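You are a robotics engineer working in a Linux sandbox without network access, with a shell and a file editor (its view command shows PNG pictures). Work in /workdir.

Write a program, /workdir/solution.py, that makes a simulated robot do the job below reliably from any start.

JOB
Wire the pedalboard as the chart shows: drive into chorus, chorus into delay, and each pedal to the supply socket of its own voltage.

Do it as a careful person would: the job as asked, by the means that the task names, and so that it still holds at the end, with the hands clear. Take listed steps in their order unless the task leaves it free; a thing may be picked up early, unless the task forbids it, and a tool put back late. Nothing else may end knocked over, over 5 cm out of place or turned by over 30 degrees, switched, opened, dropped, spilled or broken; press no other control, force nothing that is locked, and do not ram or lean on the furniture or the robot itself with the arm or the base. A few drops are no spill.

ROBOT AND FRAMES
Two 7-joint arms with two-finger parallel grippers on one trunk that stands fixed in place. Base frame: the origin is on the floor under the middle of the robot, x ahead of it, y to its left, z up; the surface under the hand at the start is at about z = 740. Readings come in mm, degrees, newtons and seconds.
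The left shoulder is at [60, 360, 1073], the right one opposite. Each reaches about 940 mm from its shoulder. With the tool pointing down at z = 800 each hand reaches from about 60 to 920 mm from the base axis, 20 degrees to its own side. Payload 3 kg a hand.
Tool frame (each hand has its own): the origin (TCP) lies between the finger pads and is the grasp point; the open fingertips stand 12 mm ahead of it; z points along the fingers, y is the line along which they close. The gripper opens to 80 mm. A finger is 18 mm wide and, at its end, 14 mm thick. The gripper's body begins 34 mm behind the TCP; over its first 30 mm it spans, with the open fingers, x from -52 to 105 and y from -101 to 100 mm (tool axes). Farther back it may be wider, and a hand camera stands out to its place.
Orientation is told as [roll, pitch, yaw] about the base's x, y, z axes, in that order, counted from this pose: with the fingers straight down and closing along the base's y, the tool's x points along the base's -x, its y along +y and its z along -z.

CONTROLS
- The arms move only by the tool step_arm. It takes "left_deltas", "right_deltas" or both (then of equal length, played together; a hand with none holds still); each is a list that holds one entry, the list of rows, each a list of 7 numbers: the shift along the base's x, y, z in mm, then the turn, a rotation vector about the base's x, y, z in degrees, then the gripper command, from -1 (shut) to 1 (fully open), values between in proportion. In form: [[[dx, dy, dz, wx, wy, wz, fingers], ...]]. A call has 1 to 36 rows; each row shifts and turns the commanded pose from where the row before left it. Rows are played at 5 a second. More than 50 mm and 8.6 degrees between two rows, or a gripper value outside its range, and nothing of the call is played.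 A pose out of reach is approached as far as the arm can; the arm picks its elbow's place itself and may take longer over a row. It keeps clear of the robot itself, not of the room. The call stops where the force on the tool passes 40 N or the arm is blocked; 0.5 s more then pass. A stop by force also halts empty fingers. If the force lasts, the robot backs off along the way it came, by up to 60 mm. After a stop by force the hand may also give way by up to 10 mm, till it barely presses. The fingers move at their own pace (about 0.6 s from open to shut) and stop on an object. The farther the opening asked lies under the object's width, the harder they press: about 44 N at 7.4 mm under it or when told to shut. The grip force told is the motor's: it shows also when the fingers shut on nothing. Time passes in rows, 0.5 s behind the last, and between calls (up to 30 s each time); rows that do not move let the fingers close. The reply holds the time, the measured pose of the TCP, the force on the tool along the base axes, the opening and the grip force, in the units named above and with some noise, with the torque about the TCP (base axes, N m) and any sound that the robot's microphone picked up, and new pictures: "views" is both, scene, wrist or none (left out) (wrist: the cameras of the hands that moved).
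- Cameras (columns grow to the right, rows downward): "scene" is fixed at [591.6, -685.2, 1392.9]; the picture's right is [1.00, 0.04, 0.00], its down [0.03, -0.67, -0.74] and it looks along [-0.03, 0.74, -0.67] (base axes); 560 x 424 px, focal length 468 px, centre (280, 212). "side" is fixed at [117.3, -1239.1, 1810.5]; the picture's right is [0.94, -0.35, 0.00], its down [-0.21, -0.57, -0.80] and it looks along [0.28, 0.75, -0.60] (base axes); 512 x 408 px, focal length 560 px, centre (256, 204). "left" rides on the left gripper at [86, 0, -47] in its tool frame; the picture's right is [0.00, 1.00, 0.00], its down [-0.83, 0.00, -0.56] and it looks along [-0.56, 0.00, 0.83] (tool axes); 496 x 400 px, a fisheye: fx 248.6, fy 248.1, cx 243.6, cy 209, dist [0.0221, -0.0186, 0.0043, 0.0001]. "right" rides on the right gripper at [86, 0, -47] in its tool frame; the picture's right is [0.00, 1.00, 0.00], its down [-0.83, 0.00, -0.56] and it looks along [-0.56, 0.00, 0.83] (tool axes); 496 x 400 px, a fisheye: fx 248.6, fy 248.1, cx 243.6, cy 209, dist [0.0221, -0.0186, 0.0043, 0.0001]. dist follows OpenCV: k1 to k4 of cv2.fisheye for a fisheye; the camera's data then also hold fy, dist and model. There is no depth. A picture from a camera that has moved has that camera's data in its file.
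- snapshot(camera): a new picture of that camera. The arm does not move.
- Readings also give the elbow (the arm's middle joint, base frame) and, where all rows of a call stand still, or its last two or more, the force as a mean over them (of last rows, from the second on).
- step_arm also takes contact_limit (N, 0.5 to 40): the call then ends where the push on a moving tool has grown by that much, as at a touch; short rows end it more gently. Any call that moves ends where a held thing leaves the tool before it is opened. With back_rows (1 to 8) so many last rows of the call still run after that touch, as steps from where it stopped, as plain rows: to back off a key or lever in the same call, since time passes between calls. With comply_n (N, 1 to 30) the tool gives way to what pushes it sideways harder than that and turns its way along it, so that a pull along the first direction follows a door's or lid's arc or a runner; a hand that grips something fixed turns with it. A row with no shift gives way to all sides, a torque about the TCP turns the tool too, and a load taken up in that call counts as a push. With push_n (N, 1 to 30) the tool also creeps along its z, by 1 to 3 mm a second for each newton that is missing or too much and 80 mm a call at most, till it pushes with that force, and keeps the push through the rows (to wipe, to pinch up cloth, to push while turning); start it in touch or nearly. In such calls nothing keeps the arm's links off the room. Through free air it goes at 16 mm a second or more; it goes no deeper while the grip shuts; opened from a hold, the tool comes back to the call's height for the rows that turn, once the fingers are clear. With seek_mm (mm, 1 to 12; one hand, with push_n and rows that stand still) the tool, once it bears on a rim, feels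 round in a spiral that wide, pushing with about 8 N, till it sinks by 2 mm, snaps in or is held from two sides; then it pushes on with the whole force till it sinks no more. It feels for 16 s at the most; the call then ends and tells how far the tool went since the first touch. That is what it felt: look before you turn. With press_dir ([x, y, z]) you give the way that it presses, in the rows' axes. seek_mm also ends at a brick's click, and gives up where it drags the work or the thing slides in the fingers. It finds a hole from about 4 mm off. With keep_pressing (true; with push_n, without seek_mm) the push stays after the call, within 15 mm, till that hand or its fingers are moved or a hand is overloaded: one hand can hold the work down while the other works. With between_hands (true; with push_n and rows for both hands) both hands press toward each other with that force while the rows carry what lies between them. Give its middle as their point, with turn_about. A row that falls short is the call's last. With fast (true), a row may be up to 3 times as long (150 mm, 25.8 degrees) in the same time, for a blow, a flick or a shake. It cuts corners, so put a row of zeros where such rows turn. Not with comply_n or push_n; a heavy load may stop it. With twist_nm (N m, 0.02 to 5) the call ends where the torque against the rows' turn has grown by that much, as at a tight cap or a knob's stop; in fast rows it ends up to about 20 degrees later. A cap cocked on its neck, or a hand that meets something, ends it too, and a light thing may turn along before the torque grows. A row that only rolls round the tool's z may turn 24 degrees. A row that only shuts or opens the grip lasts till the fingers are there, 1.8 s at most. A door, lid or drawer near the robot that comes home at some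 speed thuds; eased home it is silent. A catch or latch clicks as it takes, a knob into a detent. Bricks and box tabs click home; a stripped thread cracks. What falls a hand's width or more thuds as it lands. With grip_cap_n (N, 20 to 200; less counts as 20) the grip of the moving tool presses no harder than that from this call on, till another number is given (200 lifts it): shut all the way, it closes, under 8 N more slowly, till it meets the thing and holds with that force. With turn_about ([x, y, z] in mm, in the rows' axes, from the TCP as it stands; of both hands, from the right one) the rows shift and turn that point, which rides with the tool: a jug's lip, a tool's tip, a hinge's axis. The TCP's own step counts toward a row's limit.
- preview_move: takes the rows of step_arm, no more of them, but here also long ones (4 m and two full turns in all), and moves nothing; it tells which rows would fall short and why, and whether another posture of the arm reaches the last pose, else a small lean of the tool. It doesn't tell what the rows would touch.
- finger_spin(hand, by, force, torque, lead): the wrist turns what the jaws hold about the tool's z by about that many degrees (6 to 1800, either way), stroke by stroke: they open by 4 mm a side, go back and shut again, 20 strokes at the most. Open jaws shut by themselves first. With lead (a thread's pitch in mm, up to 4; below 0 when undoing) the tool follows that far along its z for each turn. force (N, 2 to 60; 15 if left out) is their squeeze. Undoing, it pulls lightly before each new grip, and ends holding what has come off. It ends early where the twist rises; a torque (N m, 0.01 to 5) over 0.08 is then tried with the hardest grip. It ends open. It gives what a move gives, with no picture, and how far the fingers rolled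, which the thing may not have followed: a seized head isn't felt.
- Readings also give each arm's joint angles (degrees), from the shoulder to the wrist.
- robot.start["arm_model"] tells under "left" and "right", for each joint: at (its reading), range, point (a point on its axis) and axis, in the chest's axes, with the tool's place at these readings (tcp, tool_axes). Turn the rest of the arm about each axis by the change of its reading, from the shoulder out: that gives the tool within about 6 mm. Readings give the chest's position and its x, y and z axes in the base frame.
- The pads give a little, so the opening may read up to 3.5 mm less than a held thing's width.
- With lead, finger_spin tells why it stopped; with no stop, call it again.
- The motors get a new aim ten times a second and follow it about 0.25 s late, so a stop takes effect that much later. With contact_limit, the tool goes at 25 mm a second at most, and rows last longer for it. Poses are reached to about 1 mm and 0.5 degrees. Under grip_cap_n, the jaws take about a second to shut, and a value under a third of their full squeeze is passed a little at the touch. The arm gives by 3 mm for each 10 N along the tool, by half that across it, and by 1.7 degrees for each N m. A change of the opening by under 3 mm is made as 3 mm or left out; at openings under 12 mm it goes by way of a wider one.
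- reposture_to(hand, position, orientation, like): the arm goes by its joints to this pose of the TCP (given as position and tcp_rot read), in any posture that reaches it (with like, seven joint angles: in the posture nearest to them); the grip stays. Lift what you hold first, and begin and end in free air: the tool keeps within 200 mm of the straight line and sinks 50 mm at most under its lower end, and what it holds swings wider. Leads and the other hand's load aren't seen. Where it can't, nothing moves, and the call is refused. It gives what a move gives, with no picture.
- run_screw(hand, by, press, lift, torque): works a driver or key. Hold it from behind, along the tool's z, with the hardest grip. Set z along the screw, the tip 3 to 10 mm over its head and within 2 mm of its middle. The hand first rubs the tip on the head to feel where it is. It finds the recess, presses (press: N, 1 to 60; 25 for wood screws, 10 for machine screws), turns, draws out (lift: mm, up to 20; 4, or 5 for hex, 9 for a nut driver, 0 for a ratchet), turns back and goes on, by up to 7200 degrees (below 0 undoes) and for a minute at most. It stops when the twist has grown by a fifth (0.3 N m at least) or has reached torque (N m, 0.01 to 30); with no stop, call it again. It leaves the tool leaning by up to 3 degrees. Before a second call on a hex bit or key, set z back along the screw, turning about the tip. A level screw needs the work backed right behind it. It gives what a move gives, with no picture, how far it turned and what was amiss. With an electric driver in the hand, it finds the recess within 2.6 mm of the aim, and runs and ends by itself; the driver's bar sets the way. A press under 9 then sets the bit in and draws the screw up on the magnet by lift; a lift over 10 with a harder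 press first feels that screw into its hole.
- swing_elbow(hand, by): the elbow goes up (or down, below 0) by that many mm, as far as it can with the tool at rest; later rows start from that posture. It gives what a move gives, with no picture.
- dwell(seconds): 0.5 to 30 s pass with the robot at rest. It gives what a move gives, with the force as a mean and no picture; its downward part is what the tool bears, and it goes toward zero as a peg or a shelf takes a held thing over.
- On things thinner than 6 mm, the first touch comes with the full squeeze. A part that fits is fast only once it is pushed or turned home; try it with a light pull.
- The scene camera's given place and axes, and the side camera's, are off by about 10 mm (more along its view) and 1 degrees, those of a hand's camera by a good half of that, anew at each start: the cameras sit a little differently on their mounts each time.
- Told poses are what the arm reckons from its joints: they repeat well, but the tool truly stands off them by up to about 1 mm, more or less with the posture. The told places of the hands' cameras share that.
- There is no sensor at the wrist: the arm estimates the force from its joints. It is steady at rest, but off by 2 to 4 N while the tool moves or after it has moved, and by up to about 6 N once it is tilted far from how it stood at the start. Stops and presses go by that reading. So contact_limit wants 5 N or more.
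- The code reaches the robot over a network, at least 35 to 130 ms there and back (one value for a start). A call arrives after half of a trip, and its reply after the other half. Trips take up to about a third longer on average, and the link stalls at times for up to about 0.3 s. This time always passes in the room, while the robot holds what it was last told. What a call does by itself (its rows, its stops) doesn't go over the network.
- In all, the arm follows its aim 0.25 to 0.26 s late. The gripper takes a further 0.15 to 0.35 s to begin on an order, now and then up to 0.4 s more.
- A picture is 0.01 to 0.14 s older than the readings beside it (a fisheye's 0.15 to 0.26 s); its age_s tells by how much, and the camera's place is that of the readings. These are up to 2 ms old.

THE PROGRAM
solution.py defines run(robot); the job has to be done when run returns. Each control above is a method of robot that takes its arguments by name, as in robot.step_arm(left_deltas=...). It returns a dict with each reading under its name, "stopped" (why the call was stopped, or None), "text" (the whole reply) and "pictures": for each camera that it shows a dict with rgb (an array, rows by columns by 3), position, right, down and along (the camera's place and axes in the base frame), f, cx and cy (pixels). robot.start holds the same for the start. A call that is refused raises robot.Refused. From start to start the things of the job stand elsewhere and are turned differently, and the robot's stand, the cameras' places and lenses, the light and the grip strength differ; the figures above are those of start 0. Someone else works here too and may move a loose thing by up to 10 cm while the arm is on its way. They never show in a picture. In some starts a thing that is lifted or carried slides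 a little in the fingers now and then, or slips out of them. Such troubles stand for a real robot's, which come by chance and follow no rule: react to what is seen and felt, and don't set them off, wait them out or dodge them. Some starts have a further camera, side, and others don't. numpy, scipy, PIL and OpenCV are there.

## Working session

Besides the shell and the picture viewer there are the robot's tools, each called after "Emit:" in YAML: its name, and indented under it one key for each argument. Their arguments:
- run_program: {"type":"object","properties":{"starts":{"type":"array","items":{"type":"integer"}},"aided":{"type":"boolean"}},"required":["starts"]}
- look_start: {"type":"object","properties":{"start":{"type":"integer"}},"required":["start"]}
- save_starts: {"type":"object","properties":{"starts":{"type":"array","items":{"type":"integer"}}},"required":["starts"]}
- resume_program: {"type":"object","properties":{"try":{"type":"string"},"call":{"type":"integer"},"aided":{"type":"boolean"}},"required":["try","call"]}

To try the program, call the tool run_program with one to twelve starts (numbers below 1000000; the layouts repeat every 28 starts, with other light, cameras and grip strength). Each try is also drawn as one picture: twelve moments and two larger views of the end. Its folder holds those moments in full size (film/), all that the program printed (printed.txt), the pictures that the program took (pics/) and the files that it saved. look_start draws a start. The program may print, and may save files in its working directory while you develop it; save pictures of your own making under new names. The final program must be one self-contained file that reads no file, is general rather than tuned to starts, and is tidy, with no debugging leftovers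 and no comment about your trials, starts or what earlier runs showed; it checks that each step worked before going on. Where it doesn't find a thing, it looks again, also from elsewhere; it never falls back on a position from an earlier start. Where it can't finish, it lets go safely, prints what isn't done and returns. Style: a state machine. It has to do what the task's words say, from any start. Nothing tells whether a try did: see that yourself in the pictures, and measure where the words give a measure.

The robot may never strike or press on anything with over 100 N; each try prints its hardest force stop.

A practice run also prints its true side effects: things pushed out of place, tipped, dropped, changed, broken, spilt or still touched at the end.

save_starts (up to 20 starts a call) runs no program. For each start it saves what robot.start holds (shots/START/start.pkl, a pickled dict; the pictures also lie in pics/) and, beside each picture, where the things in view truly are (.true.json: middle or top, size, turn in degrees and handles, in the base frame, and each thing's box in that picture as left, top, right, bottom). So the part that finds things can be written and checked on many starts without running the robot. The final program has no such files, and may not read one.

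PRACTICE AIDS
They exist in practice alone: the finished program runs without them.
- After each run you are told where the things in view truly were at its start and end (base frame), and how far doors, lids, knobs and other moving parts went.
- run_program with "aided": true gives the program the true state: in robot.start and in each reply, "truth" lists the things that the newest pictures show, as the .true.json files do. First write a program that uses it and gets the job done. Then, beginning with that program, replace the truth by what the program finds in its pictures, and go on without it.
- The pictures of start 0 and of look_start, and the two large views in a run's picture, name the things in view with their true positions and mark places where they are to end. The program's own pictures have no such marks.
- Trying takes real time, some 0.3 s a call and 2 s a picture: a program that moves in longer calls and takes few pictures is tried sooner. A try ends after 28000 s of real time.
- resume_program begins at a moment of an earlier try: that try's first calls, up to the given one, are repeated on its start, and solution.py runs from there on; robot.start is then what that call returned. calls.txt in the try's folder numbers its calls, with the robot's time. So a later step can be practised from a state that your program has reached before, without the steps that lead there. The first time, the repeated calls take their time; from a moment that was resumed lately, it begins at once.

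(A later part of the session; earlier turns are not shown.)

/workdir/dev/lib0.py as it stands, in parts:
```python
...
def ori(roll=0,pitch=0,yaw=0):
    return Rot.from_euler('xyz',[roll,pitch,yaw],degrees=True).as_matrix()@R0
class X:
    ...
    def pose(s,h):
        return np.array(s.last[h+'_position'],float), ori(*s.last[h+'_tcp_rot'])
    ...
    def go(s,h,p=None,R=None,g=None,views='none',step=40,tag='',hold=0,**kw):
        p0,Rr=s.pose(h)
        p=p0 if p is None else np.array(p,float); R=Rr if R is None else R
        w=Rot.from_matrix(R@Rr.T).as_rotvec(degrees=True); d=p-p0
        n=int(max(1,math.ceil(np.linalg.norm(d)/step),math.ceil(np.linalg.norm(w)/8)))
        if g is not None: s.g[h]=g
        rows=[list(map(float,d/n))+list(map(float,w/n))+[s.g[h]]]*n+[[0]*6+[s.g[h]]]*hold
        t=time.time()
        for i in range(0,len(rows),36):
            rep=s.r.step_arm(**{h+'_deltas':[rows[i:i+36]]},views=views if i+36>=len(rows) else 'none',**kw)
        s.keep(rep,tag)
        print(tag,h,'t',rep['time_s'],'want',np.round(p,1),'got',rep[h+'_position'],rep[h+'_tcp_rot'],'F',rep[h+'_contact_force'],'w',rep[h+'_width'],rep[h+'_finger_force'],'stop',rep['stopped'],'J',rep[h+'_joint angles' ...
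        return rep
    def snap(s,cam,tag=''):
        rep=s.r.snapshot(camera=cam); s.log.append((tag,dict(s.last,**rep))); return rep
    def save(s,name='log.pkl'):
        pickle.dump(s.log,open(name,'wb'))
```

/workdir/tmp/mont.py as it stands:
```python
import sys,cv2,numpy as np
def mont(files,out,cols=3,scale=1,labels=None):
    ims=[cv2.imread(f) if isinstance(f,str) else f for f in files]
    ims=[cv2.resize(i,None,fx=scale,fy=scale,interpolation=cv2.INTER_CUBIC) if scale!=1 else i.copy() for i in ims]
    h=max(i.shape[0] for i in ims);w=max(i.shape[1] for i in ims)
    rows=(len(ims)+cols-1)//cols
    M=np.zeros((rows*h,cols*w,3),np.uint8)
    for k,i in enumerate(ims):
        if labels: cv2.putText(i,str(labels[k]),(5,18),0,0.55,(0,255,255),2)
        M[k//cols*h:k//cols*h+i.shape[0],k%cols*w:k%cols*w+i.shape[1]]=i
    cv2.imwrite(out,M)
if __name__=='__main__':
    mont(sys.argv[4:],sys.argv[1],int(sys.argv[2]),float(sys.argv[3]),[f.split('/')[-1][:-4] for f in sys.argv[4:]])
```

View /workdir/tmp/a.png

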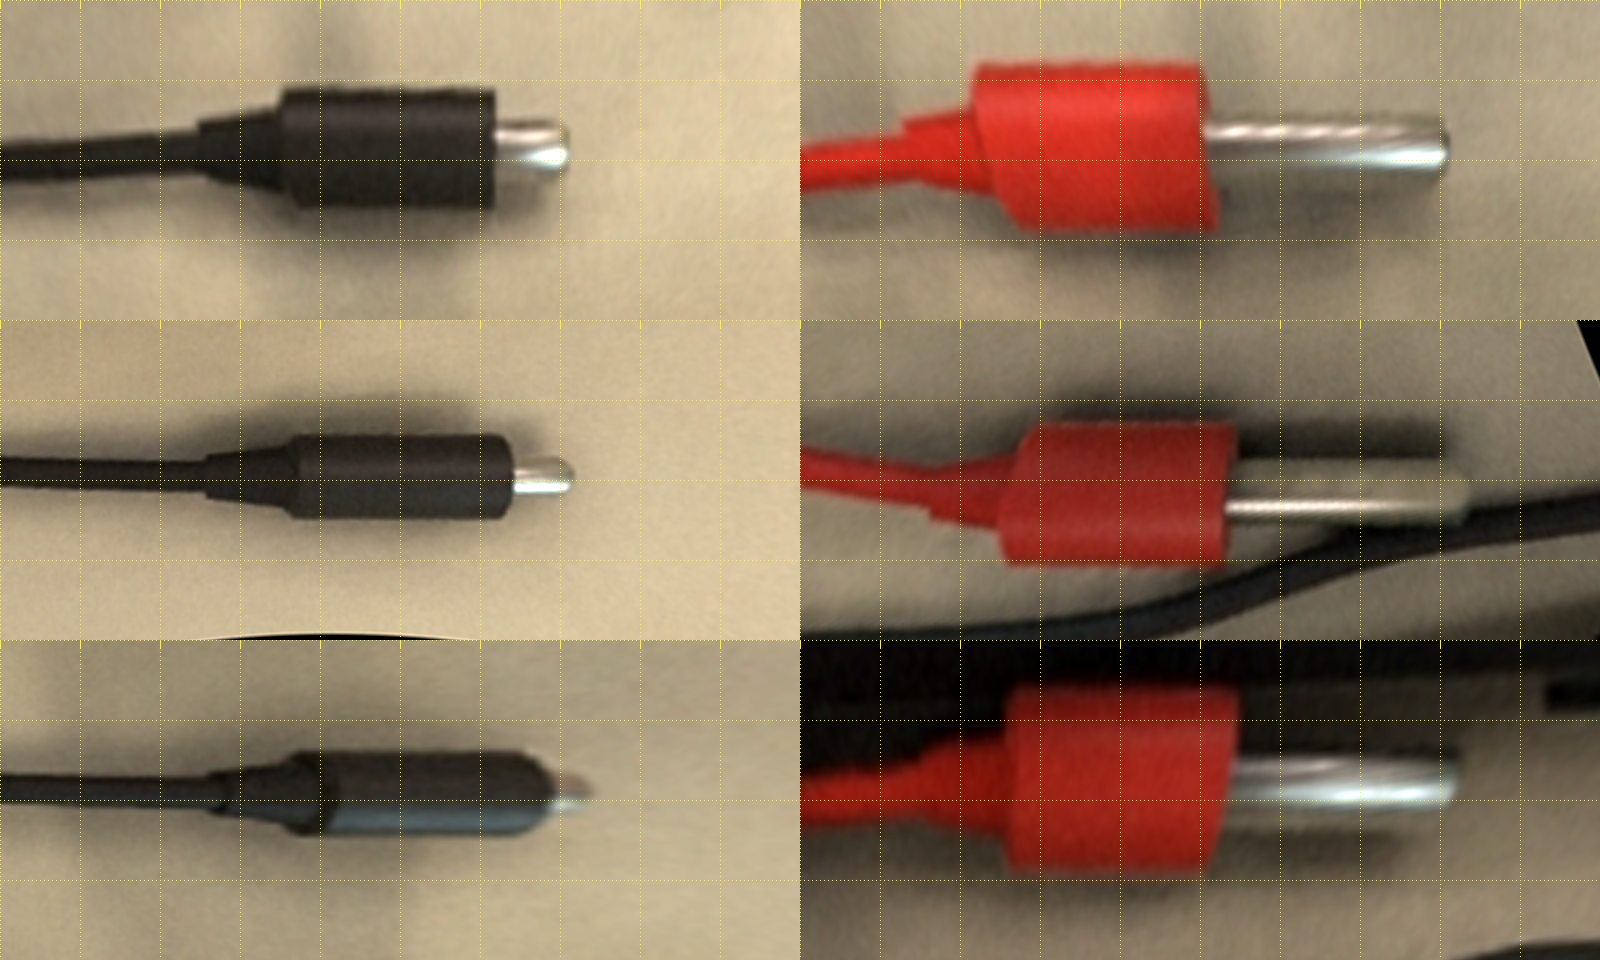

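View /workdir/tmp/b.png

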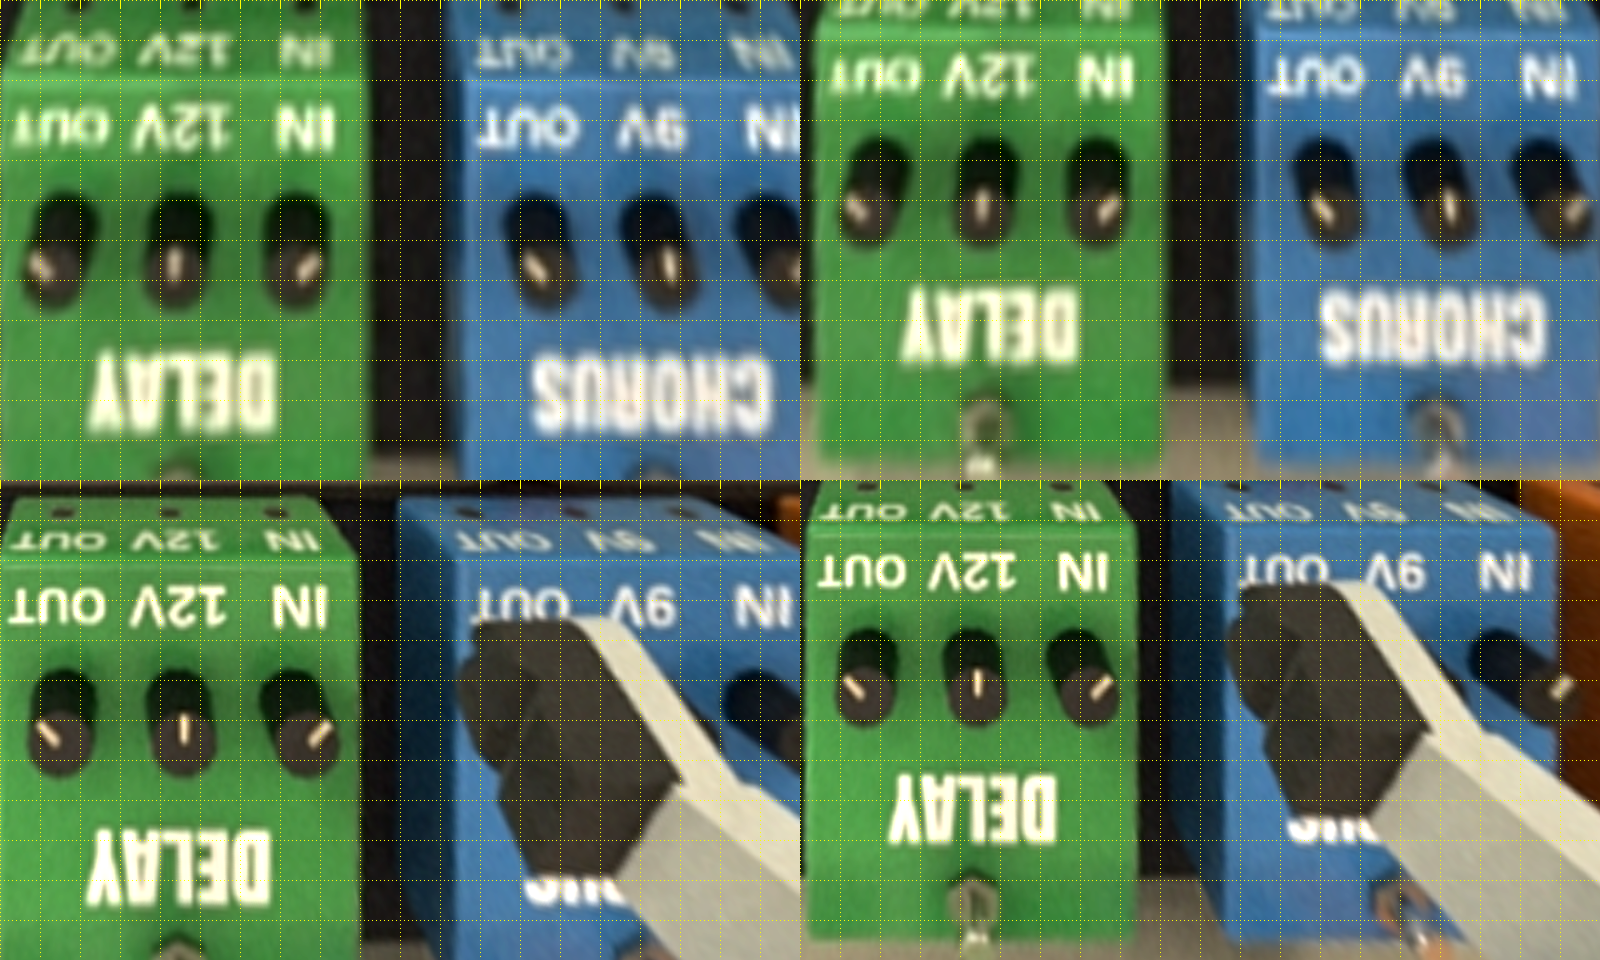

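```bash
cd /workdir; cat > dev/e2.py <<'E'
def G(w): return w/40-1
def run(robot):
    x=X(robot)
    for h,sg in(('right',-1),('left',1)):
        for p in ([600,sg*300,760],[750,sg*100,760],[450,sg*400,760],[500,0,760]):
            p0,_=x.pose(h); d=np.array(p)-p0
            for yaw in (110,130,150):
                r=robot.preview_move(**{h+'_deltas':[[[*map(float,d),0,0,0,1],[0,0,0,0,0,sg*yaw,1]]]})
                print(h,p,yaw,r['text'][:300].replace('\n',' | '))
    x.go('left',[600,170,850],ori(0,0,-90))
    x.go('right',[568,-116,800],ori(0,0,-96),g=G(24),views='none',hold=2)
    x.go('right',[568,-116,760],ori(0,0,-96),hold=2); x.snap('right','pre')
    rep=x.go('right',[568,-116,745],ori(0,0,-96),step=2,contact_limit=6,tag='touch'); print(rep['text'][:200])
    p,_=x.pose('right')
    x.go('right',p+[0,0,1],ori(0,0,-96),hold=2)
    x.go('right',g=-1,hold=4,tag='shut');x.snap('right','held')
    x.go('right',[568,-116,830],ori(0,0,-96),hold=2,tag='up');x.snap('right','up')
    x.go('right',[630,-168.6,830],ori(0,0,0),hold=2)
    x.go('right',[640,-168.6,784],ori(0,0,0),hold=3,tag='front');x.snap('right','front');
    x.go('left',[630,30,800],ori(0,0,-90),hold=3);x.snap('left','front')
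    x.go('right',[654,-168.6,784],ori(0,0,0),hold=3,tag='near');x.snap('right','near');x.snap('left','near')
    rep=x.go('right',[672,-168.6,784],ori(0,0,0),step=1,contact_limit=8,tag='push');print(rep['text'][:300]);x.snap('right','push');x.snap('left','push')
    x.snap('scene')
    x.save()
E
cat dev/lib0.py dev/e2.py > solution.py
```

```text
(no output)
```

Emit:
run_program:
  starts: [0]
  aided: true

```text
start 0: the program ran to its end; ended at 30 s after 46 calls; force stops 0; side effects: pb power1 b is still touched; picture: runs/005_start0/film.png
truly, at the start (base frame, mm): patch lead middle [677.0, 201.0, 743.0]; patch plug middle [685.0, 327.0, 747.0], turned 177.0 degrees; patch plug middle [671.0, 75.0, 747.0], turned -3.0 degrees; patch lead middle [616.0, -186.0, 743.0]; patch plug middle [638.0, -62.0, 747.0], turned 170.0 degrees; patch plug middle [595.0, -310.0, 747.0], turned -10.0 degrees; power lead middle [492.0, -85.0, 742.0]; power plug middle [452.0, 157.0, 745.0], turned -171.0 degrees; power plug middle [532.0, -328.0, 745.0], turned -171.0 degrees; power lead middle [594.0, 129.0, 742.0]; power plug middle [621.0, 373.0, 745.0], turned 174.0 degrees; power plug middle [568.0, -116.0, 745.0], turned 174.0 degrees; power lead middle [650.0, 29.0, 742.0]; power plug middle [651.0, 275.0, 745.0], turned 180.0 degrees; power plug middle [649.0, -217.0, 745.0], turned 180.0 degrees; thumb wheel middle [516.0, -456.0, 758.0], turned -90.0 degrees
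truly, at the end (base frame, mm): patch lead middle [677.0, 201.0, 743.0]; patch plug middle [671.0, 75.0, 747.0], turned -3.0 degrees; patch lead middle [616.0, -186.0, 743.0]; patch plug middle [638.0, -62.0, 747.0], turned 170.0 degrees; patch plug middle [595.0, -310.0, 747.0], turned -10.0 degrees; power lead middle [492.0, -85.0, 742.0]; power plug middle [452.0, 157.0, 745.0], turned -171.0 degrees; power plug middle [532.0, -328.0, 745.0], turned -171.0 degrees; power lead middle [576.0, 15.0, 749.0]; power plug middle [659.0, -170.0, 776.0], turned -87.0 degrees; power lead middle [650.0, 29.0, 742.0]; power plug middle [649.0, -217.0, 745.0], turned 180.0 degrees; wiring chart middle [925.0, 32.0, 873.0], turned -90.0 degrees; bridge middle [670.0, -460.0, 746.0], turned -90.0 degrees; switch ring middle [564.0, -456.0, 757.0], turned -90.0 degrees; thumb wheel middle [516.0, -456.0, 758.0], turned -90.0 degrees
23.9, 113.9] real 1.0
touch right t 13.2 want [ 568. -116.  745.] got [567.9, -115.4, 752.3] [0.1, -0.1, -96.1] F [-0.1, -1.4, -0.2] w 23.8 0.4 stop stopped in row 7 (right hand): the force on the tool changed by as much as was asked; the commanded pose now lies on the row's line, as far along as the tool got J [42.7, 37.2, -15.0, 120.8, 21.9, 24.5, 106.7] real 2.4
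time_s: 13.2
left_position: [600.4, 169.6, 849.7]
left_tcp_rot: [-0.2, 0.1, -90.1]
left_contact_force: [1.1, 1.9, 0.9]
left_wrist_torque: [-0.27, 0.14, -0.09]
left_width: 79.9
left_finger_force: 0.0
l
 right t 14.4 want [ 567.9 -115.4  753.3] got [568.2, -115.4, 753.4] [0.1, -0.1, -96.2] F [-0.3, -1.5, -0.8] w 23.8 0.0 stop None J [42.8, 37.0, -15.1, 120.9, 21.8, 24.5, 106.8] real 1.3
shut right t 16.5 want [ 568.2 -115.4  753.4] got [568.2, -115.5, 753.4] [0.1, -0.1, -96.2] F [-0.3, -1.5, -0.9] w 9.4 43.2 stop None J [42.8, 37.0, -15.1, 120.9, 21.8, 24.5, 106.8] real 2.9
up right t 18.1 want [ 568. -116.  830.] got [567.6, -116.5, 829.8] [-0.3, 0.1, -95.7] F [0.5, -1.1, 0.8] w 9.4 43.9 stop None J [46.2, 26.7, -19.8, 123.8, 17.1, 32.3, 109.5] real 3.5
 right t 21.6 want [ 630.  -168.6  830. ] got [630.6, -167.9, 829.8] [0.1, 0.2, -0.5] F [1.7, 0.3, 0.6] w 9.4 43.7 stop None J [21.0, 29.8, -2.4, 115.6, 2.5, 34.8, 17.4] real 6.4
front right t 23.2 want [ 640.  -168.6  784. ] got [639.8, -168.6, 784.1] [0.0, -0.2, 0.3] F [1.8, -1.6, 0.1] w 9.4 44.0 stop None J [20.5, 36.5, -2.1, 112.6, 2.4, 30.7, 16.3] real 3.0
 left t 25.4 want [630.  30. 800.] got [626.2, 33.8, 799.9] [-0.1, 0.6, -88.7] F [-13.6, 14.6, 6.9] w 78.5 0.1 stop None J [18.0, 41.2, 12.9, 101.7, -14.2, 39.0, -49.8] real 5.3
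near right t 27.0 want [ 654.  -168.6  784. ] got [654.1, -168.6, 784.1] [0.0, 0.2, -0.1] F [0.8, -0.5, 0.6] w 9.4 44.5 stop None J [20.0, 38.3, -2.2, 109.0, 2.6, 32.9, 16.2] real 2.5
push right t 29.6 want [ 672.  -168.6  784. ] got [659.3, -169.4, 783.7] [0.0, 0.3, -0.1] F [-2.2, -1.4, 1.8] w 9.4 43.7 stop stopped in row 9 (right hand): the force on the tool changed by as much as was asked; the commanded pose now lies on the row's line, as far along as the tool got J [19.8, 39.0, -2.1, 107.8, 2.6, 33.5, 16.0] real 4.2
time_s: 29.6
left_position: [625.6, 33.0, 799.9]
left_tcp_rot: [0.0, 0.6, -88.6]
left_contact_force: [-1.8, 3.2, 2.1]
left_wrist_torque: [-0.37, 0.14, 0.17]
left_width: 79.6
left_finger_force: 0.2
left_joint angles: [18.1, 41.1, 12.8, 101.9, -14.3, 38.9, -49.5]
left_elbow: [309.0, 259.2, 1257.9]
rig
```

```bash
cd /workdir/runs/005_start0; head -24 printed.txt | cut -c1-330; cd pics; ls *png | tr '\n' ' '; python3 /workdir/tmp/mont.py /workdir/tmp/a.png 4 1 $(ls *png | grep -v ^000)
```

```text
right [600, -300, 760] 110 every row is in reach
right [600, -300, 760] 130 every row is in reach
right [600, -300, 760] 150 every row is in reach
right [750, -100, 760] 110 every row is in reach
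right [750, -100, 760] 130 right hand would fall short: row 2 (row 2: joint 2, 7 at its end (1 is at the shoulder); short by 2.0 mm and 3.0 degrees; another posture of the arm reaches the last pose)
right [750, -100, 760] 150 right hand would fall short: row 2 (row 2: joint 7 at its end (1 is at the shoulder); short by 0.0 mm and 24.0 degrees; another posture of the arm reaches the last pose)
right [450, -400, 760] 110 every row is in reach
right [450, -400, 760] 130 every row is in reach
right [450, -400, 760] 150 every row is in reach
right [500, 0, 760] 110 every row is in reach
right [500, 0, 760] 130 right hand would fall short: row 2 (row 2: joint 7 at its end (1 is at the shoulder); short by 0.0 mm and 5.0 degrees; another posture of the arm reaches the last pose)
right [500, 0, 760] 150 right hand would fall short: row 2 (row 2: joint 7 at its end (1 is at the shoulder); short by 0.0 mm and 26.0 degrees; another posture of the arm reaches the last pose)
left [600, 300, 760] 110 every row is in reach
left [600, 300, 760] 130 every row is in reach
left [600, 300, 760] 150 every row is in reach
left [750, 100, 760] 110 every row is in reach
left [750, 100, 760] 130 left hand would fall short: row 2 (row 2: joint 2, 7 at its end (1 is at the shoulder); short by 2.0 mm and 3.0 degrees; another posture of the arm reaches the last pose)
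left [750, 100, 760] 150 left hand would fall short: row 2 (row 2: joint 7 at its end (1 is at the shoulder); short by 0.0 mm and 24.0 degrees; another posture of the arm reaches the last pose)
left [450, 400, 760] 110 every row is in reach
left [450, 400, 760] 130 every row is in reach
left [450, 400, 760] 150 every row is in reach
left [500, 0, 760] 110 every row is in reach
left [500, 0, 760] 130 left hand would fall short: row 2 (row 2: joint 7 at its end (1 is at the shoulder); short by 0.0 mm and 5.0 degrees; another posture of the arm reaches the last pose)
left [500, 0, 760] 150 left hand would fall short: row 2 (row 2: joint 7 at its end (1 is at the shoulder); short by 0.0 mm and 26.0 degrees; another posture of the arm reaches the last pose)
000_left.png 000_right.png 000_scene.png 000_side.png 029_right.png 035_right.png 037_right.png 041_right.png 043_left.png 046_right.png 047_left.png 049_right.png 050_left.png 051_scene.png 
```

View /workdir/tmp/a.png

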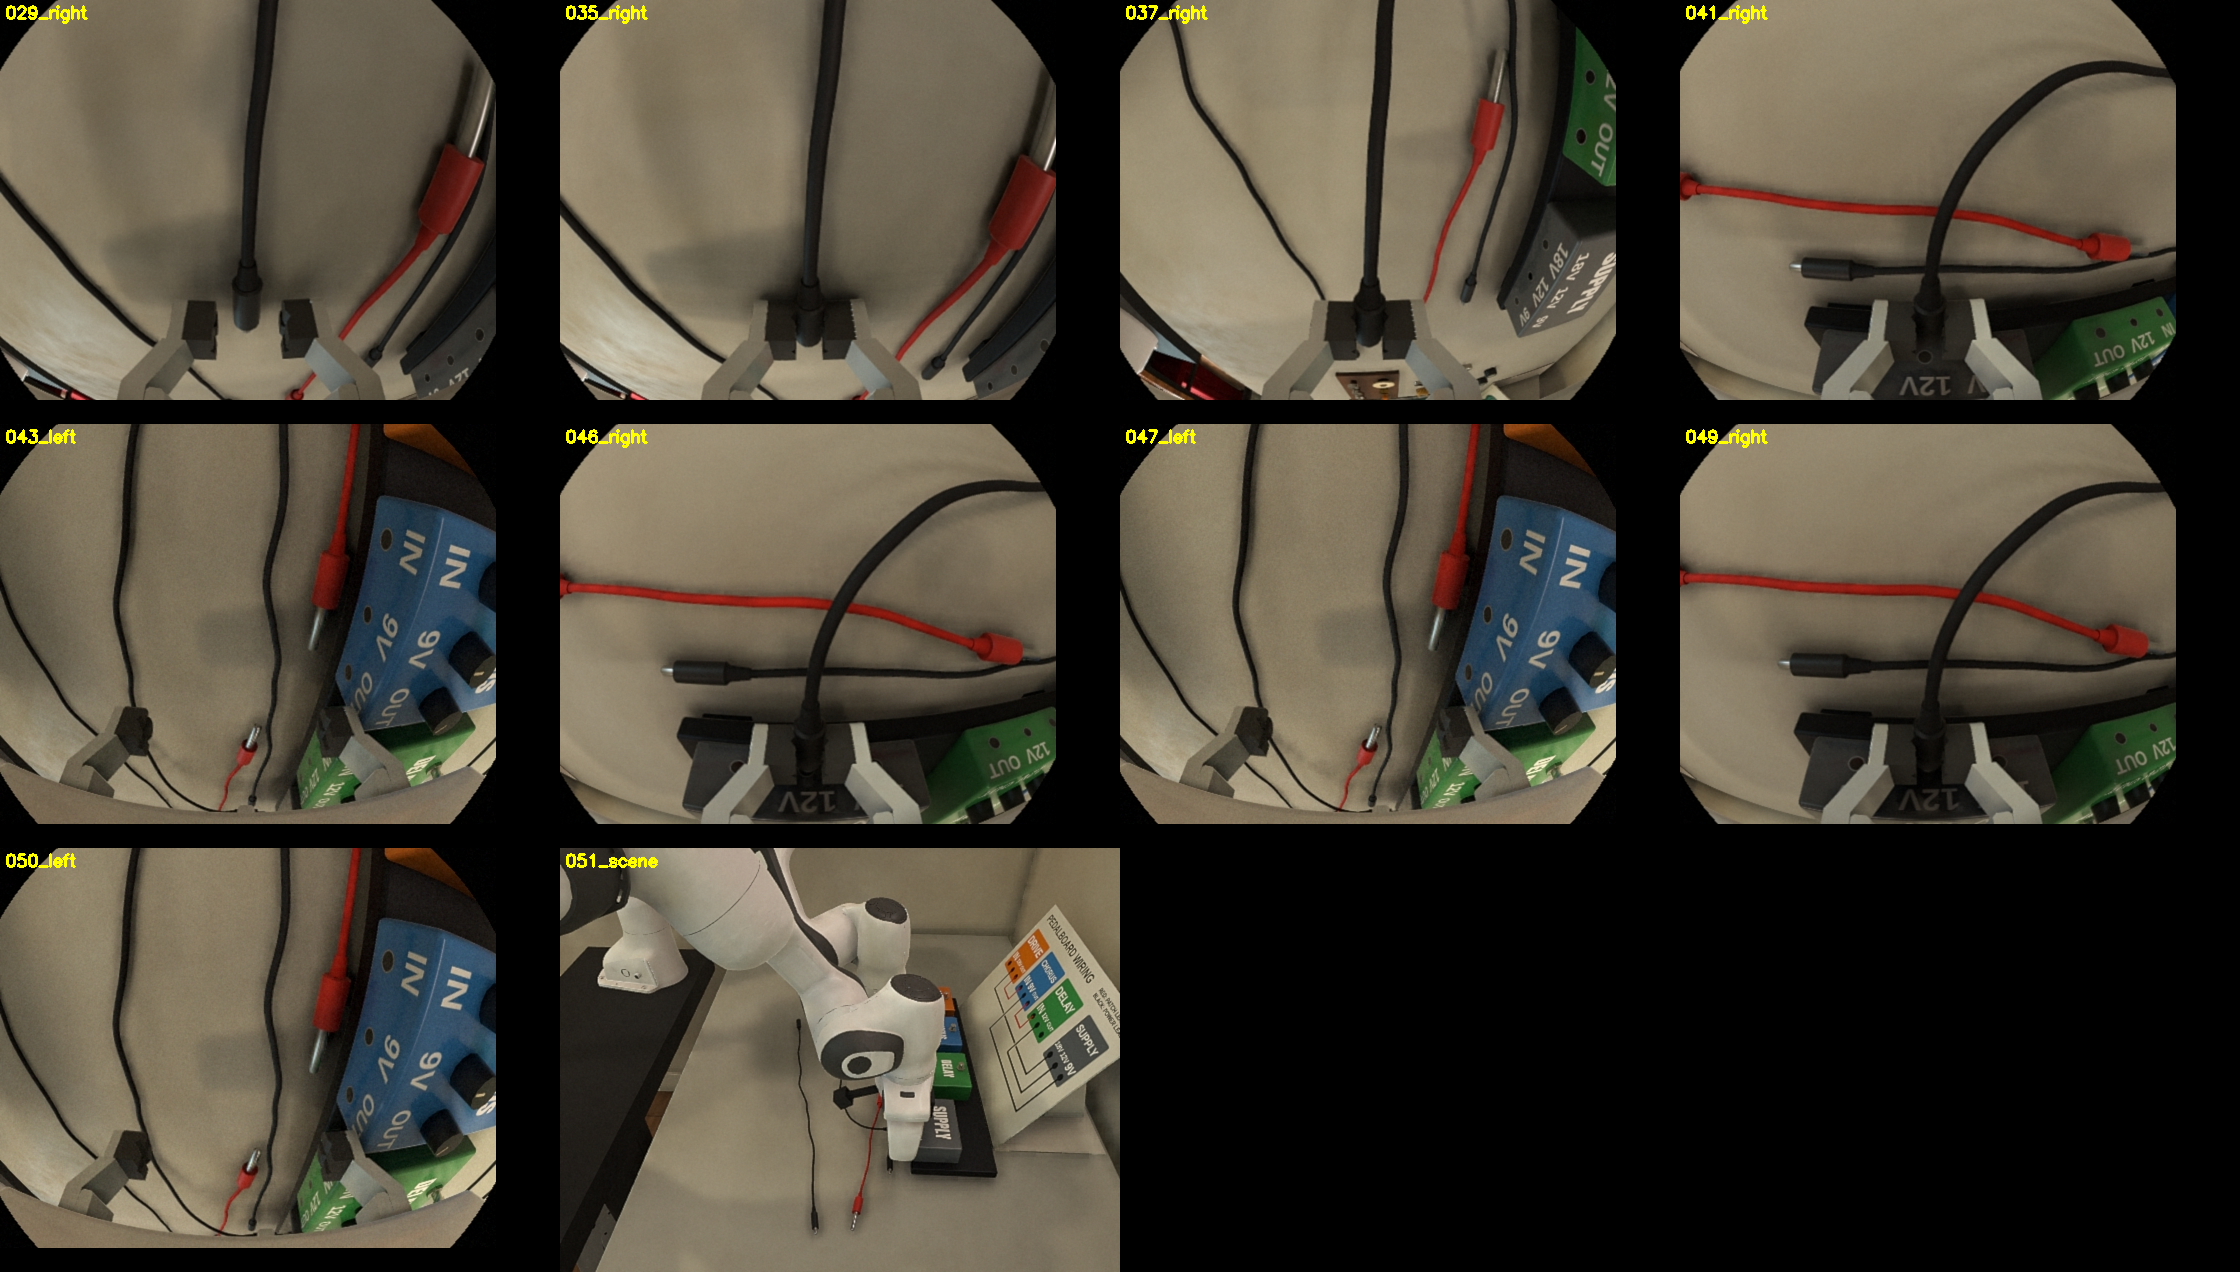

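```bash
cd /workdir/runs/005_start0; tail -8 calls.txt; python3 - <<'E'
import sys; sys.path.insert(0,'/workdir/tmp')
from mont import *
ims=[]
for n in ['029','035','037','041','046','049']:
    i=cv2.imread(f'pics/{n}_right.png')[255:385,185:315]
    i=(255*(i/255.)**0.6).astype(np.uint8); ims.append(i)
mont(ims,'/workdir/tmp/a.png',3,4.5)
E
cd /workdir; cat > dev/e3.py <<'E'
def G(w): return w/40-1
def show(rep):
    t=rep['text'].split('\n'); print('   ',[l for l in t if not l.startswith(('left_','right_','chest','time'))], {k:v for k,v in rep.items() if k in('right_mean force','right_wrist_torque')})
    print('   ',[(t['centre'],t['yaw'],t['tilt']) for t in rep.get('truth',[]) if t['name']=='power plug' and t['centre'][2]>752])
def run(robot):
    x=X(robot)
    x.go('left',[560,200,900],ori(0,0,-90))
    for n in (6,10,15,22,30):
        rep=x.go('right',hold=5,push_n=n,press_dir=[1,0,0],tag=f'push{n}',views='wrist'); show(rep)
    rep=x.go('right',g=G(15),hold=5,tag='open',views='wrist'); show(rep)
    p,_=x.pose('right')
    rep=x.go('right',p+[0,0,30],hold=2,tag='up',views='wrist'); show(rep)
    rep=x.go('right',p+[-40,0,80],hold=2,g=1,tag='up',views='wrist'); show(rep)
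    x.go('right',[520,-168,900],ori(0,0,0),g=G(11),hold=2)
    x.go('left',[520,30,960],ori(-35,0,-90)@np.eye(3) if 0 else Rot.from_euler('x',-35,degrees=True).as_matrix()@ori(0,0,-90),hold=3);x.snap('left')
    x.save()
E
cat dev/lib0.py dev/e3.py > solution.py
```

```text
39 25.6 s snapshot
40 27.0 s step_arm
41 27.1 s snapshot
42 27.3 s snapshot
43 29.6 s step_arm
44 29.8 s snapshot
45 29.9 s snapshot
46 30.1 s snapshot
```

View /workdir/tmp/a.png

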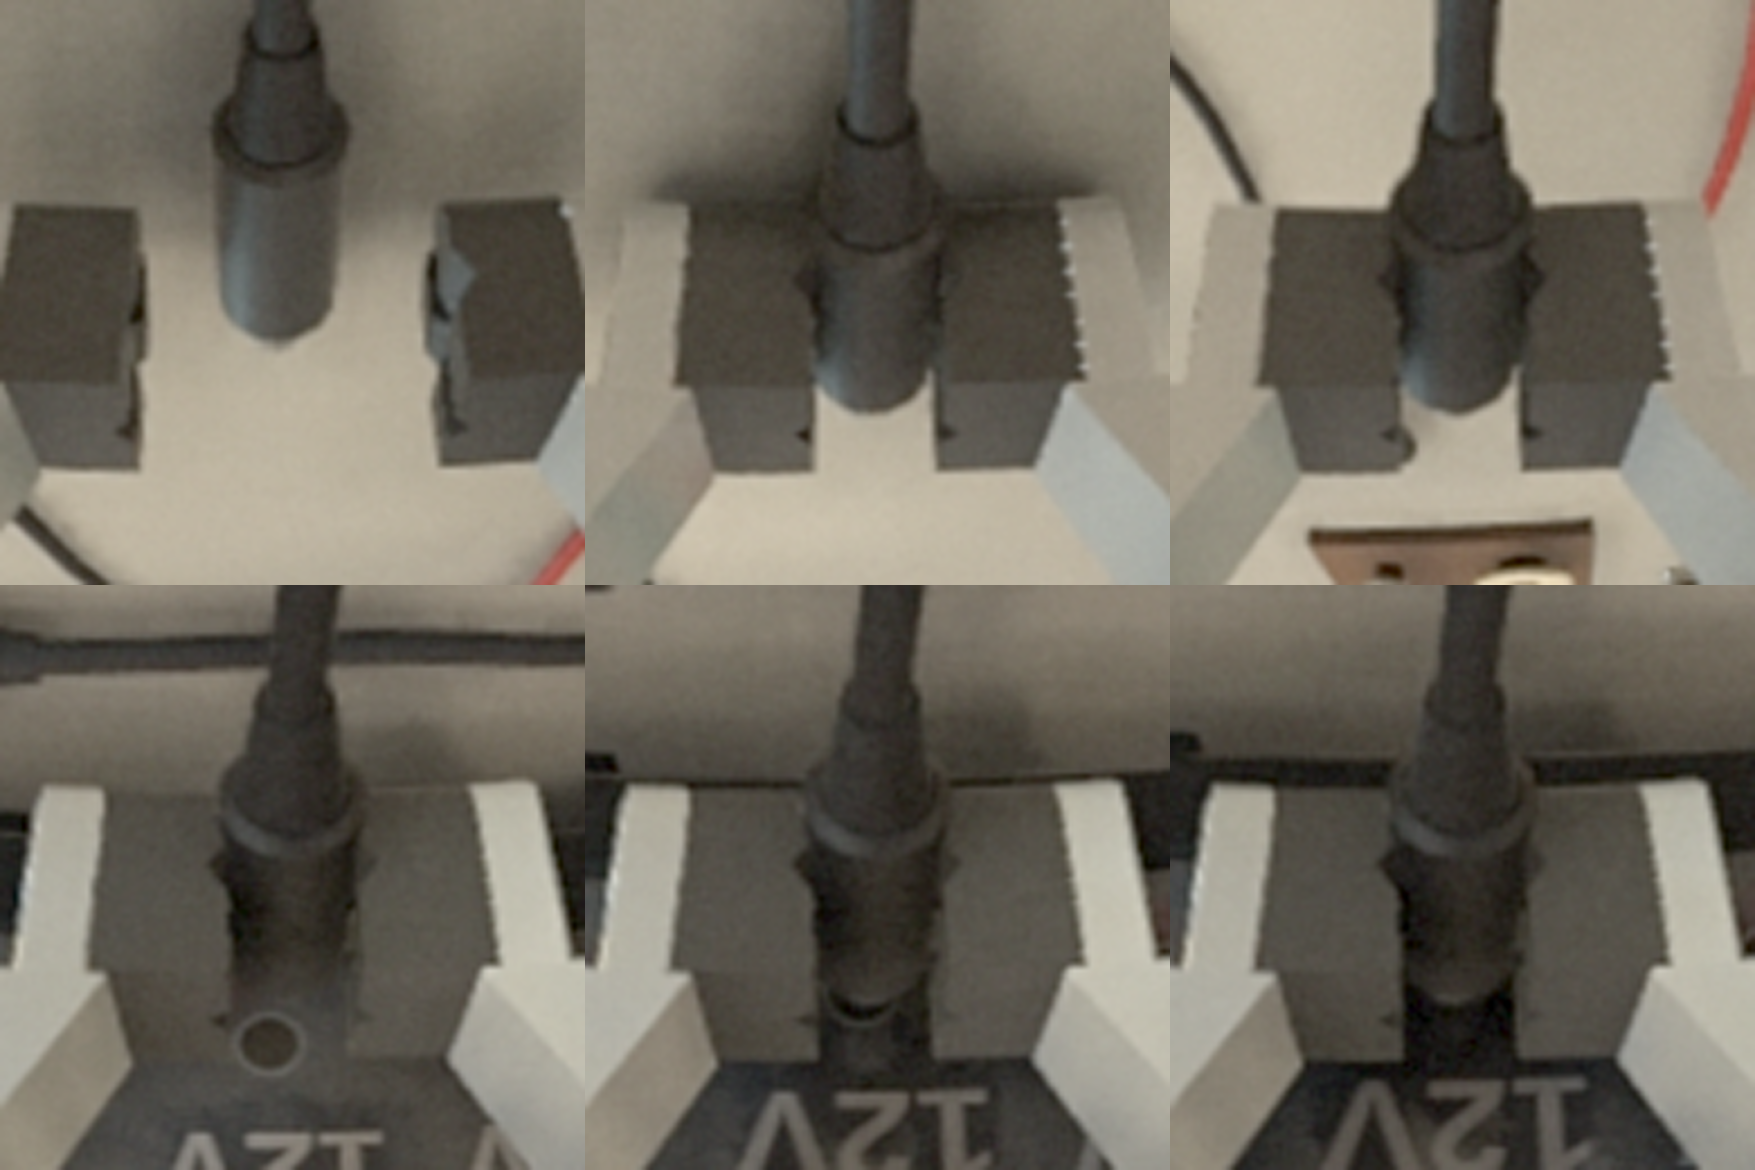

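Emit:
resume_program:
  try: "005_start0"
  call: 46
  aided: true

```text
start 0: the program ran to its end; ended at 52 s after 12 calls; force stops 0; side effects: none; picture: runs/006_start0/film.png
truly, at the start (base frame, mm): patch lead middle [677.0, 201.0, 743.0]; patch plug middle [685.0, 327.0, 747.0], turned 177.0 degrees; patch plug middle [671.0, 75.0, 747.0], turned -3.0 degrees; patch lead middle [616.0, -186.0, 743.0]; patch plug middle [638.0, -62.0, 747.0], turned 170.0 degrees; patch plug middle [595.0, -310.0, 747.0], turned -10.0 degrees; power lead middle [492.0, -85.0, 742.0]; power plug middle [452.0, 157.0, 745.0], turned -171.0 degrees; power plug middle [532.0, -328.0, 745.0], turned -171.0 degrees; power lead middle [594.0, 129.0, 742.0]; power plug middle [621.0, 373.0, 745.0], turned 174.0 degrees; power plug middle [568.0, -116.0, 745.0], turned 174.0 degrees; power lead middle [650.0, 29.0, 742.0]; power plug middle [651.0, 275.0, 745.0], turned 180.0 degrees; power plug middle [649.0, -217.0, 745.0], turned 180.0 degrees; thumb wheel middle [516.0, -456.0, 758.0], turned -90.0 degrees
truly, at the end (base frame, mm): patch lead middle [677.0, 201.0, 743.0]; patch plug middle [685.0, 327.0, 747.0], turned 177.0 degrees; patch plug middle [671.0, 75.0, 747.0], turned -3.0 degrees; patch lead middle [616.0, -186.0, 743.0]; patch plug middle [638.0, -62.0, 747.0], turned 170.0 degrees; patch plug middle [595.0, -310.0, 747.0], turned -10.0 degrees; power lead middle [492.0, -85.0, 742.0]; power plug middle [452.0, 157.0, 745.0], turned -171.0 degrees; power plug middle [532.0, -328.0, 745.0], turned -171.0 degrees; power lead middle [579.0, 15.0, 749.0]; power plug middle [601.0, 254.0, 746.0], turned -9.0 degrees; power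 plug middle [667.0, -170.0, 776.0], turned -89.0 degrees; power lead middle [650.0, 29.0, 742.0]; power plug middle [651.0, 275.0, 745.0], turned 180.0 degrees; power plug middle [649.0, -217.0, 745.0], turned 180.0 degrees; thumb wheel middle [516.0, -456.0, 758.0], turned -90.0 degrees
 ["right joints allow a turn about the tool's z of: [130.0, -260.0]", 'heard: snap'] {'right_mean force': [-11.36, -3.34, 5.03], 'right_wrist_torque': [0.0, 0.11, 0.13]}
    [([667.0, -170.0, 776.0], -86.0, 90)]
push22 right t 39.5 want [ 666.9 -169.4  783.5] got [666.9, -169.4, 783.5] [-0.2, 0.5, -0.1] F [-21.3, -4.8, 8.2] w 9.4 43.8 stop None J [19.6, 40.1, -2.2, 105.7, 2.5, 34.9, 16.0] real 3.3
    ["right joints allow a turn about the tool's z of: [130.0, -260.0]"] {'right_mean force': [-21.22, -4.78, 8.22], 'right_wrist_torque': [-0.01, 0.11, 0.12]}
    [([667.0, -170.0, 776.0], -83.0, 90)]
push30 right t 41.4 want [ 666.9 -169.4  783.5] got [667.1, -169.3, 783.5] [-0.3, 0.8, -0.1] F [-30.5, -6.2, 10.8] w 9.4 43.7 stop None J [19.6, 40.2, -2.2, 105.3, 2.5, 35.4, 16.0] real 3.2
    ["right joints allow a turn about the tool's z of: [130.0, -260.0]"] {'right_mean force': [-29.87, -6.22, 10.68], 'right_wrist_torque': [-0.02, 0.17, 0.11]}
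    [([667.0, -170.0, 776.0], -86.0, 90)]
open right t 44.5 want [ 667.1 -169.3  783.5] got [667.0, -169.4, 783.5] [-0.3, 0.8, -0.1] F [0.8, -1.6, 1.1] w 15.5 0.0 stop None J [19.6, 40.0, -2.2, 105.6, 2.4, 35.2, 16.0] real 4.0
    ["right joints allow a turn about the tool's z of: [130.0, -260.0]"] {'right_mean force': [0.7, -1.56, 1.11], 'right_wrist_torque': [0.06, 0.1, 0.16]}
    [([667.0, -170.0, 776.0], -89.0, 90)]
up right t 45.7 want [ 667.  -169.4  813.5] got [671.2, -168.8, 807.9] [-0.4, 1.1, 0.0] F [-8.1, -0.2, -6.2] w 15.5 0.0 stop None J [19.6, 37.8, -2.3, 105.0, 2.3, 38.5, 16.0] real 2.2
    ["right joints allow a turn about the tool's z of: [130.0, -260.0]"] {'right_mean force': [-7.94, -0.02, -7.11], 'right_wrist_torque': [-0.04, 0.24, 0.16]}
    [([667.0, -170.0, 776.0], -89.0, 90)]
up right t 47.7 want [ 627.  -169.4  863.5] got [632.1, -169.6, 869.5] [0.1, 0.0, -0.1] F [1.8, 0.9, -0.9] w 79.6 0.1 stop None J [20.7, 25.3, -2.4, 115.9, 1.8, 38.8, 17.2] real 2.8
    ["right joints allow a turn about the tool's z of: [130.0, -260.0]"] {'right_mean force': [1.65, 0.85, -0.38], 'right_wrist_torque': [-0.17, 0.13, 0.23]}
    [([667.0, -170.0, 776.0], -89.0, 90)]
 right t 49.4 want [ 520. -168.  900.] got [519.7, -168.1, 900.1] [-0.3, 0.0, 0.3] F [2.1, 0.1, -0.4] w 10.4 0.1 stop None J [24.1, 7.6, -1.4, 137.6, -0.1, 34.9, 22.6] real 1.8
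 left t 51.6 want [520.  30. 960.] got [520.1, 29.9, 959.8] [0.2, -34.8, -90.1] F [-1.4, 2.4, -1.2] w 79.9 0.1 stop None J [-3.2, 9.1, 35.5, 131.8, 50.7, 31.7, -100.9] real 2.3
```

```bash
cd /workdir/runs/006_start0; head -10 printed.txt | cut -c1-330; cat calls.txt | tail -14; cd pics;  python3 /workdir/tmp/mont.py /workdir/tmp/a.png 3 1.3 $(ls *png | grep -v ^000 | tail -3)
```

```text
 left t 32.1 want [560. 200. 900.] got [560.0, 201.0, 899.6] [-0.2, -0.1, -90.0] F [-0.1, 0.4, 0.3] w 79.9 0.1 stop None J [1.0, 11.8, 16.5, 132.2, -5.4, 36.8, -68.5] real 2.4
push6 right t 34.0 want [ 660.2 -169.5  783.5] got [660.3, -169.5, 783.4] [0.0, 0.4, -0.1] F [-6.1, -1.8, 3.4] w 9.4 44.4 stop None J [19.7, 39.1, -2.1, 107.6, 2.6, 33.7, 16.0] real 3.3
    ["right joints allow a turn about the tool's z of: [130.0, -260.0]"] {'right_mean force': [-5.59, -1.83, 3.27], 'right_wrist_torque': [-0.05, 0.03, 0.21]}
    [([660.0, -170.0, 776.0], -86.0, 90)]
push10 right t 35.8 want [ 660.3 -169.5  783.4] got [662.7, -169.3, 783.7] [-0.1, 0.5, -0.1] F [-10.7, -3.0, 5.2] w 9.4 44.2 stop None J [19.6, 39.5, -2.1, 106.8, 2.6, 34.3, 16.0] real 3.7
    ["right joints allow a turn about the tool's z of: [130.0, -260.0]"] {'right_mean force': [-7.97, -2.62, 4.13], 'right_wrist_torque': [-0.05, 0.08, 0.23]}
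    [([663.0, -170.0, 776.0], -83.0, 90)]
push15 right t 37.7 want [ 662.7 -169.3  783.7] got [666.9, -169.4, 783.5] [-0.1, 0.4, -0.1] F [-15.1, -3.8, 6.1] w 9.4 43.8 stop None J [19.6, 40.0, -2.2, 105.9, 2.5, 34.6, 15.9] real 3.6
    ["right joints allow a turn about the tool's z of: [130.0, -260.0]", 'heard: snap'] {'right_mean force': [-11.36, -3.34, 5.03], 'right_wrist_torque': [0.0, 0.11, 0.13]}
    [([667.0, -170.0, 776.0], -86.0, 90)]
45 29.9 s snapshot
46 30.1 s snapshot
47 32.1 s step_arm
48 34.0 s step_arm
49 35.8 s step_arm
50 37.7 s step_arm
51 39.5 s step_arm
52 41.4 s step_arm
53 44.5 s step_arm
54 45.7 s step_arm
55 47.7 s step_arm
56 49.4 s step_arm
57 51.6 s step_arm
58 51.7 s snapshot
```

View /workdir/tmp/a.png

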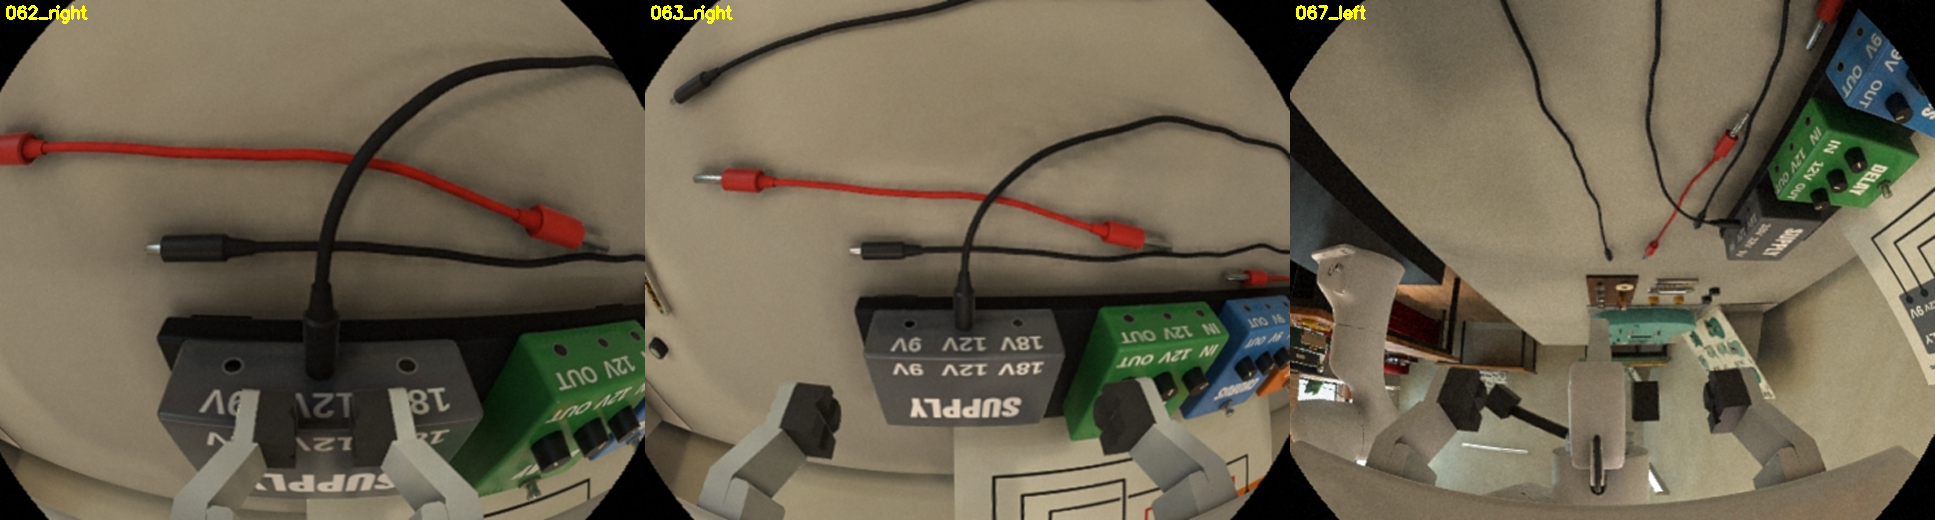

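```bash
cd /workdir; cat > dev/e3.py <<'E'
def G(w): return w/40-1
def show(rep):
    t=rep['text'].split('\n'); print('   ',[l for l in t if not l.startswith(('left_','right_','chest','time','right joints'))], [k for k in rep if not k.startswith(('left_','right','chest','time'))])
    print('   ',[(t['centre'],t['yaw'],t['tilt']) for t in rep.get('truth',[]) if t['name']=='power plug' and t['centre'][2]>752])
def run(robot):
    x=X(robot)
    x.go('left',[560,200,900],ori(0,0,-90))
    for dy,dz in((3,0),(0,3),(-2.5,-2.5),(5,3)):
        x.go('right',[654,-169.4+dy,783.6+dz],ori(),hold=2,tag=f'aim {dy} {dz}')
        rep=x.go('right',hold=3,push_n=16,seek_mm=6,press_dir=[1,0,0],tag='seek',views='wrist'); show(rep)
        rep=x.go('right',hold=3,tag='rest'); 
        p,_=x.pose('right')
        rep=x.go('right',p+[-1,0,0],hold=2,tag='back1'); 
        for i in range(3):
            p,_=x.pose('right')
            rep=x.go('right',p+[-2,0,0],hold=2,tag='back2');  print(rep.get('heard'))
        p,_=x.pose('right')
        rep=x.go('right',[650,p[1],p[2]],hold=2,step=4,tag='out'); show(rep)
    x.save()
E
sed -i "s/,'J',rep\[h+'_joint angles'\],'real %.1f'%(time.time()-t))/)/" dev/lib0.py
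cat dev/lib0.py dev/e3.py > solution.py
```

```text
(no output)
```

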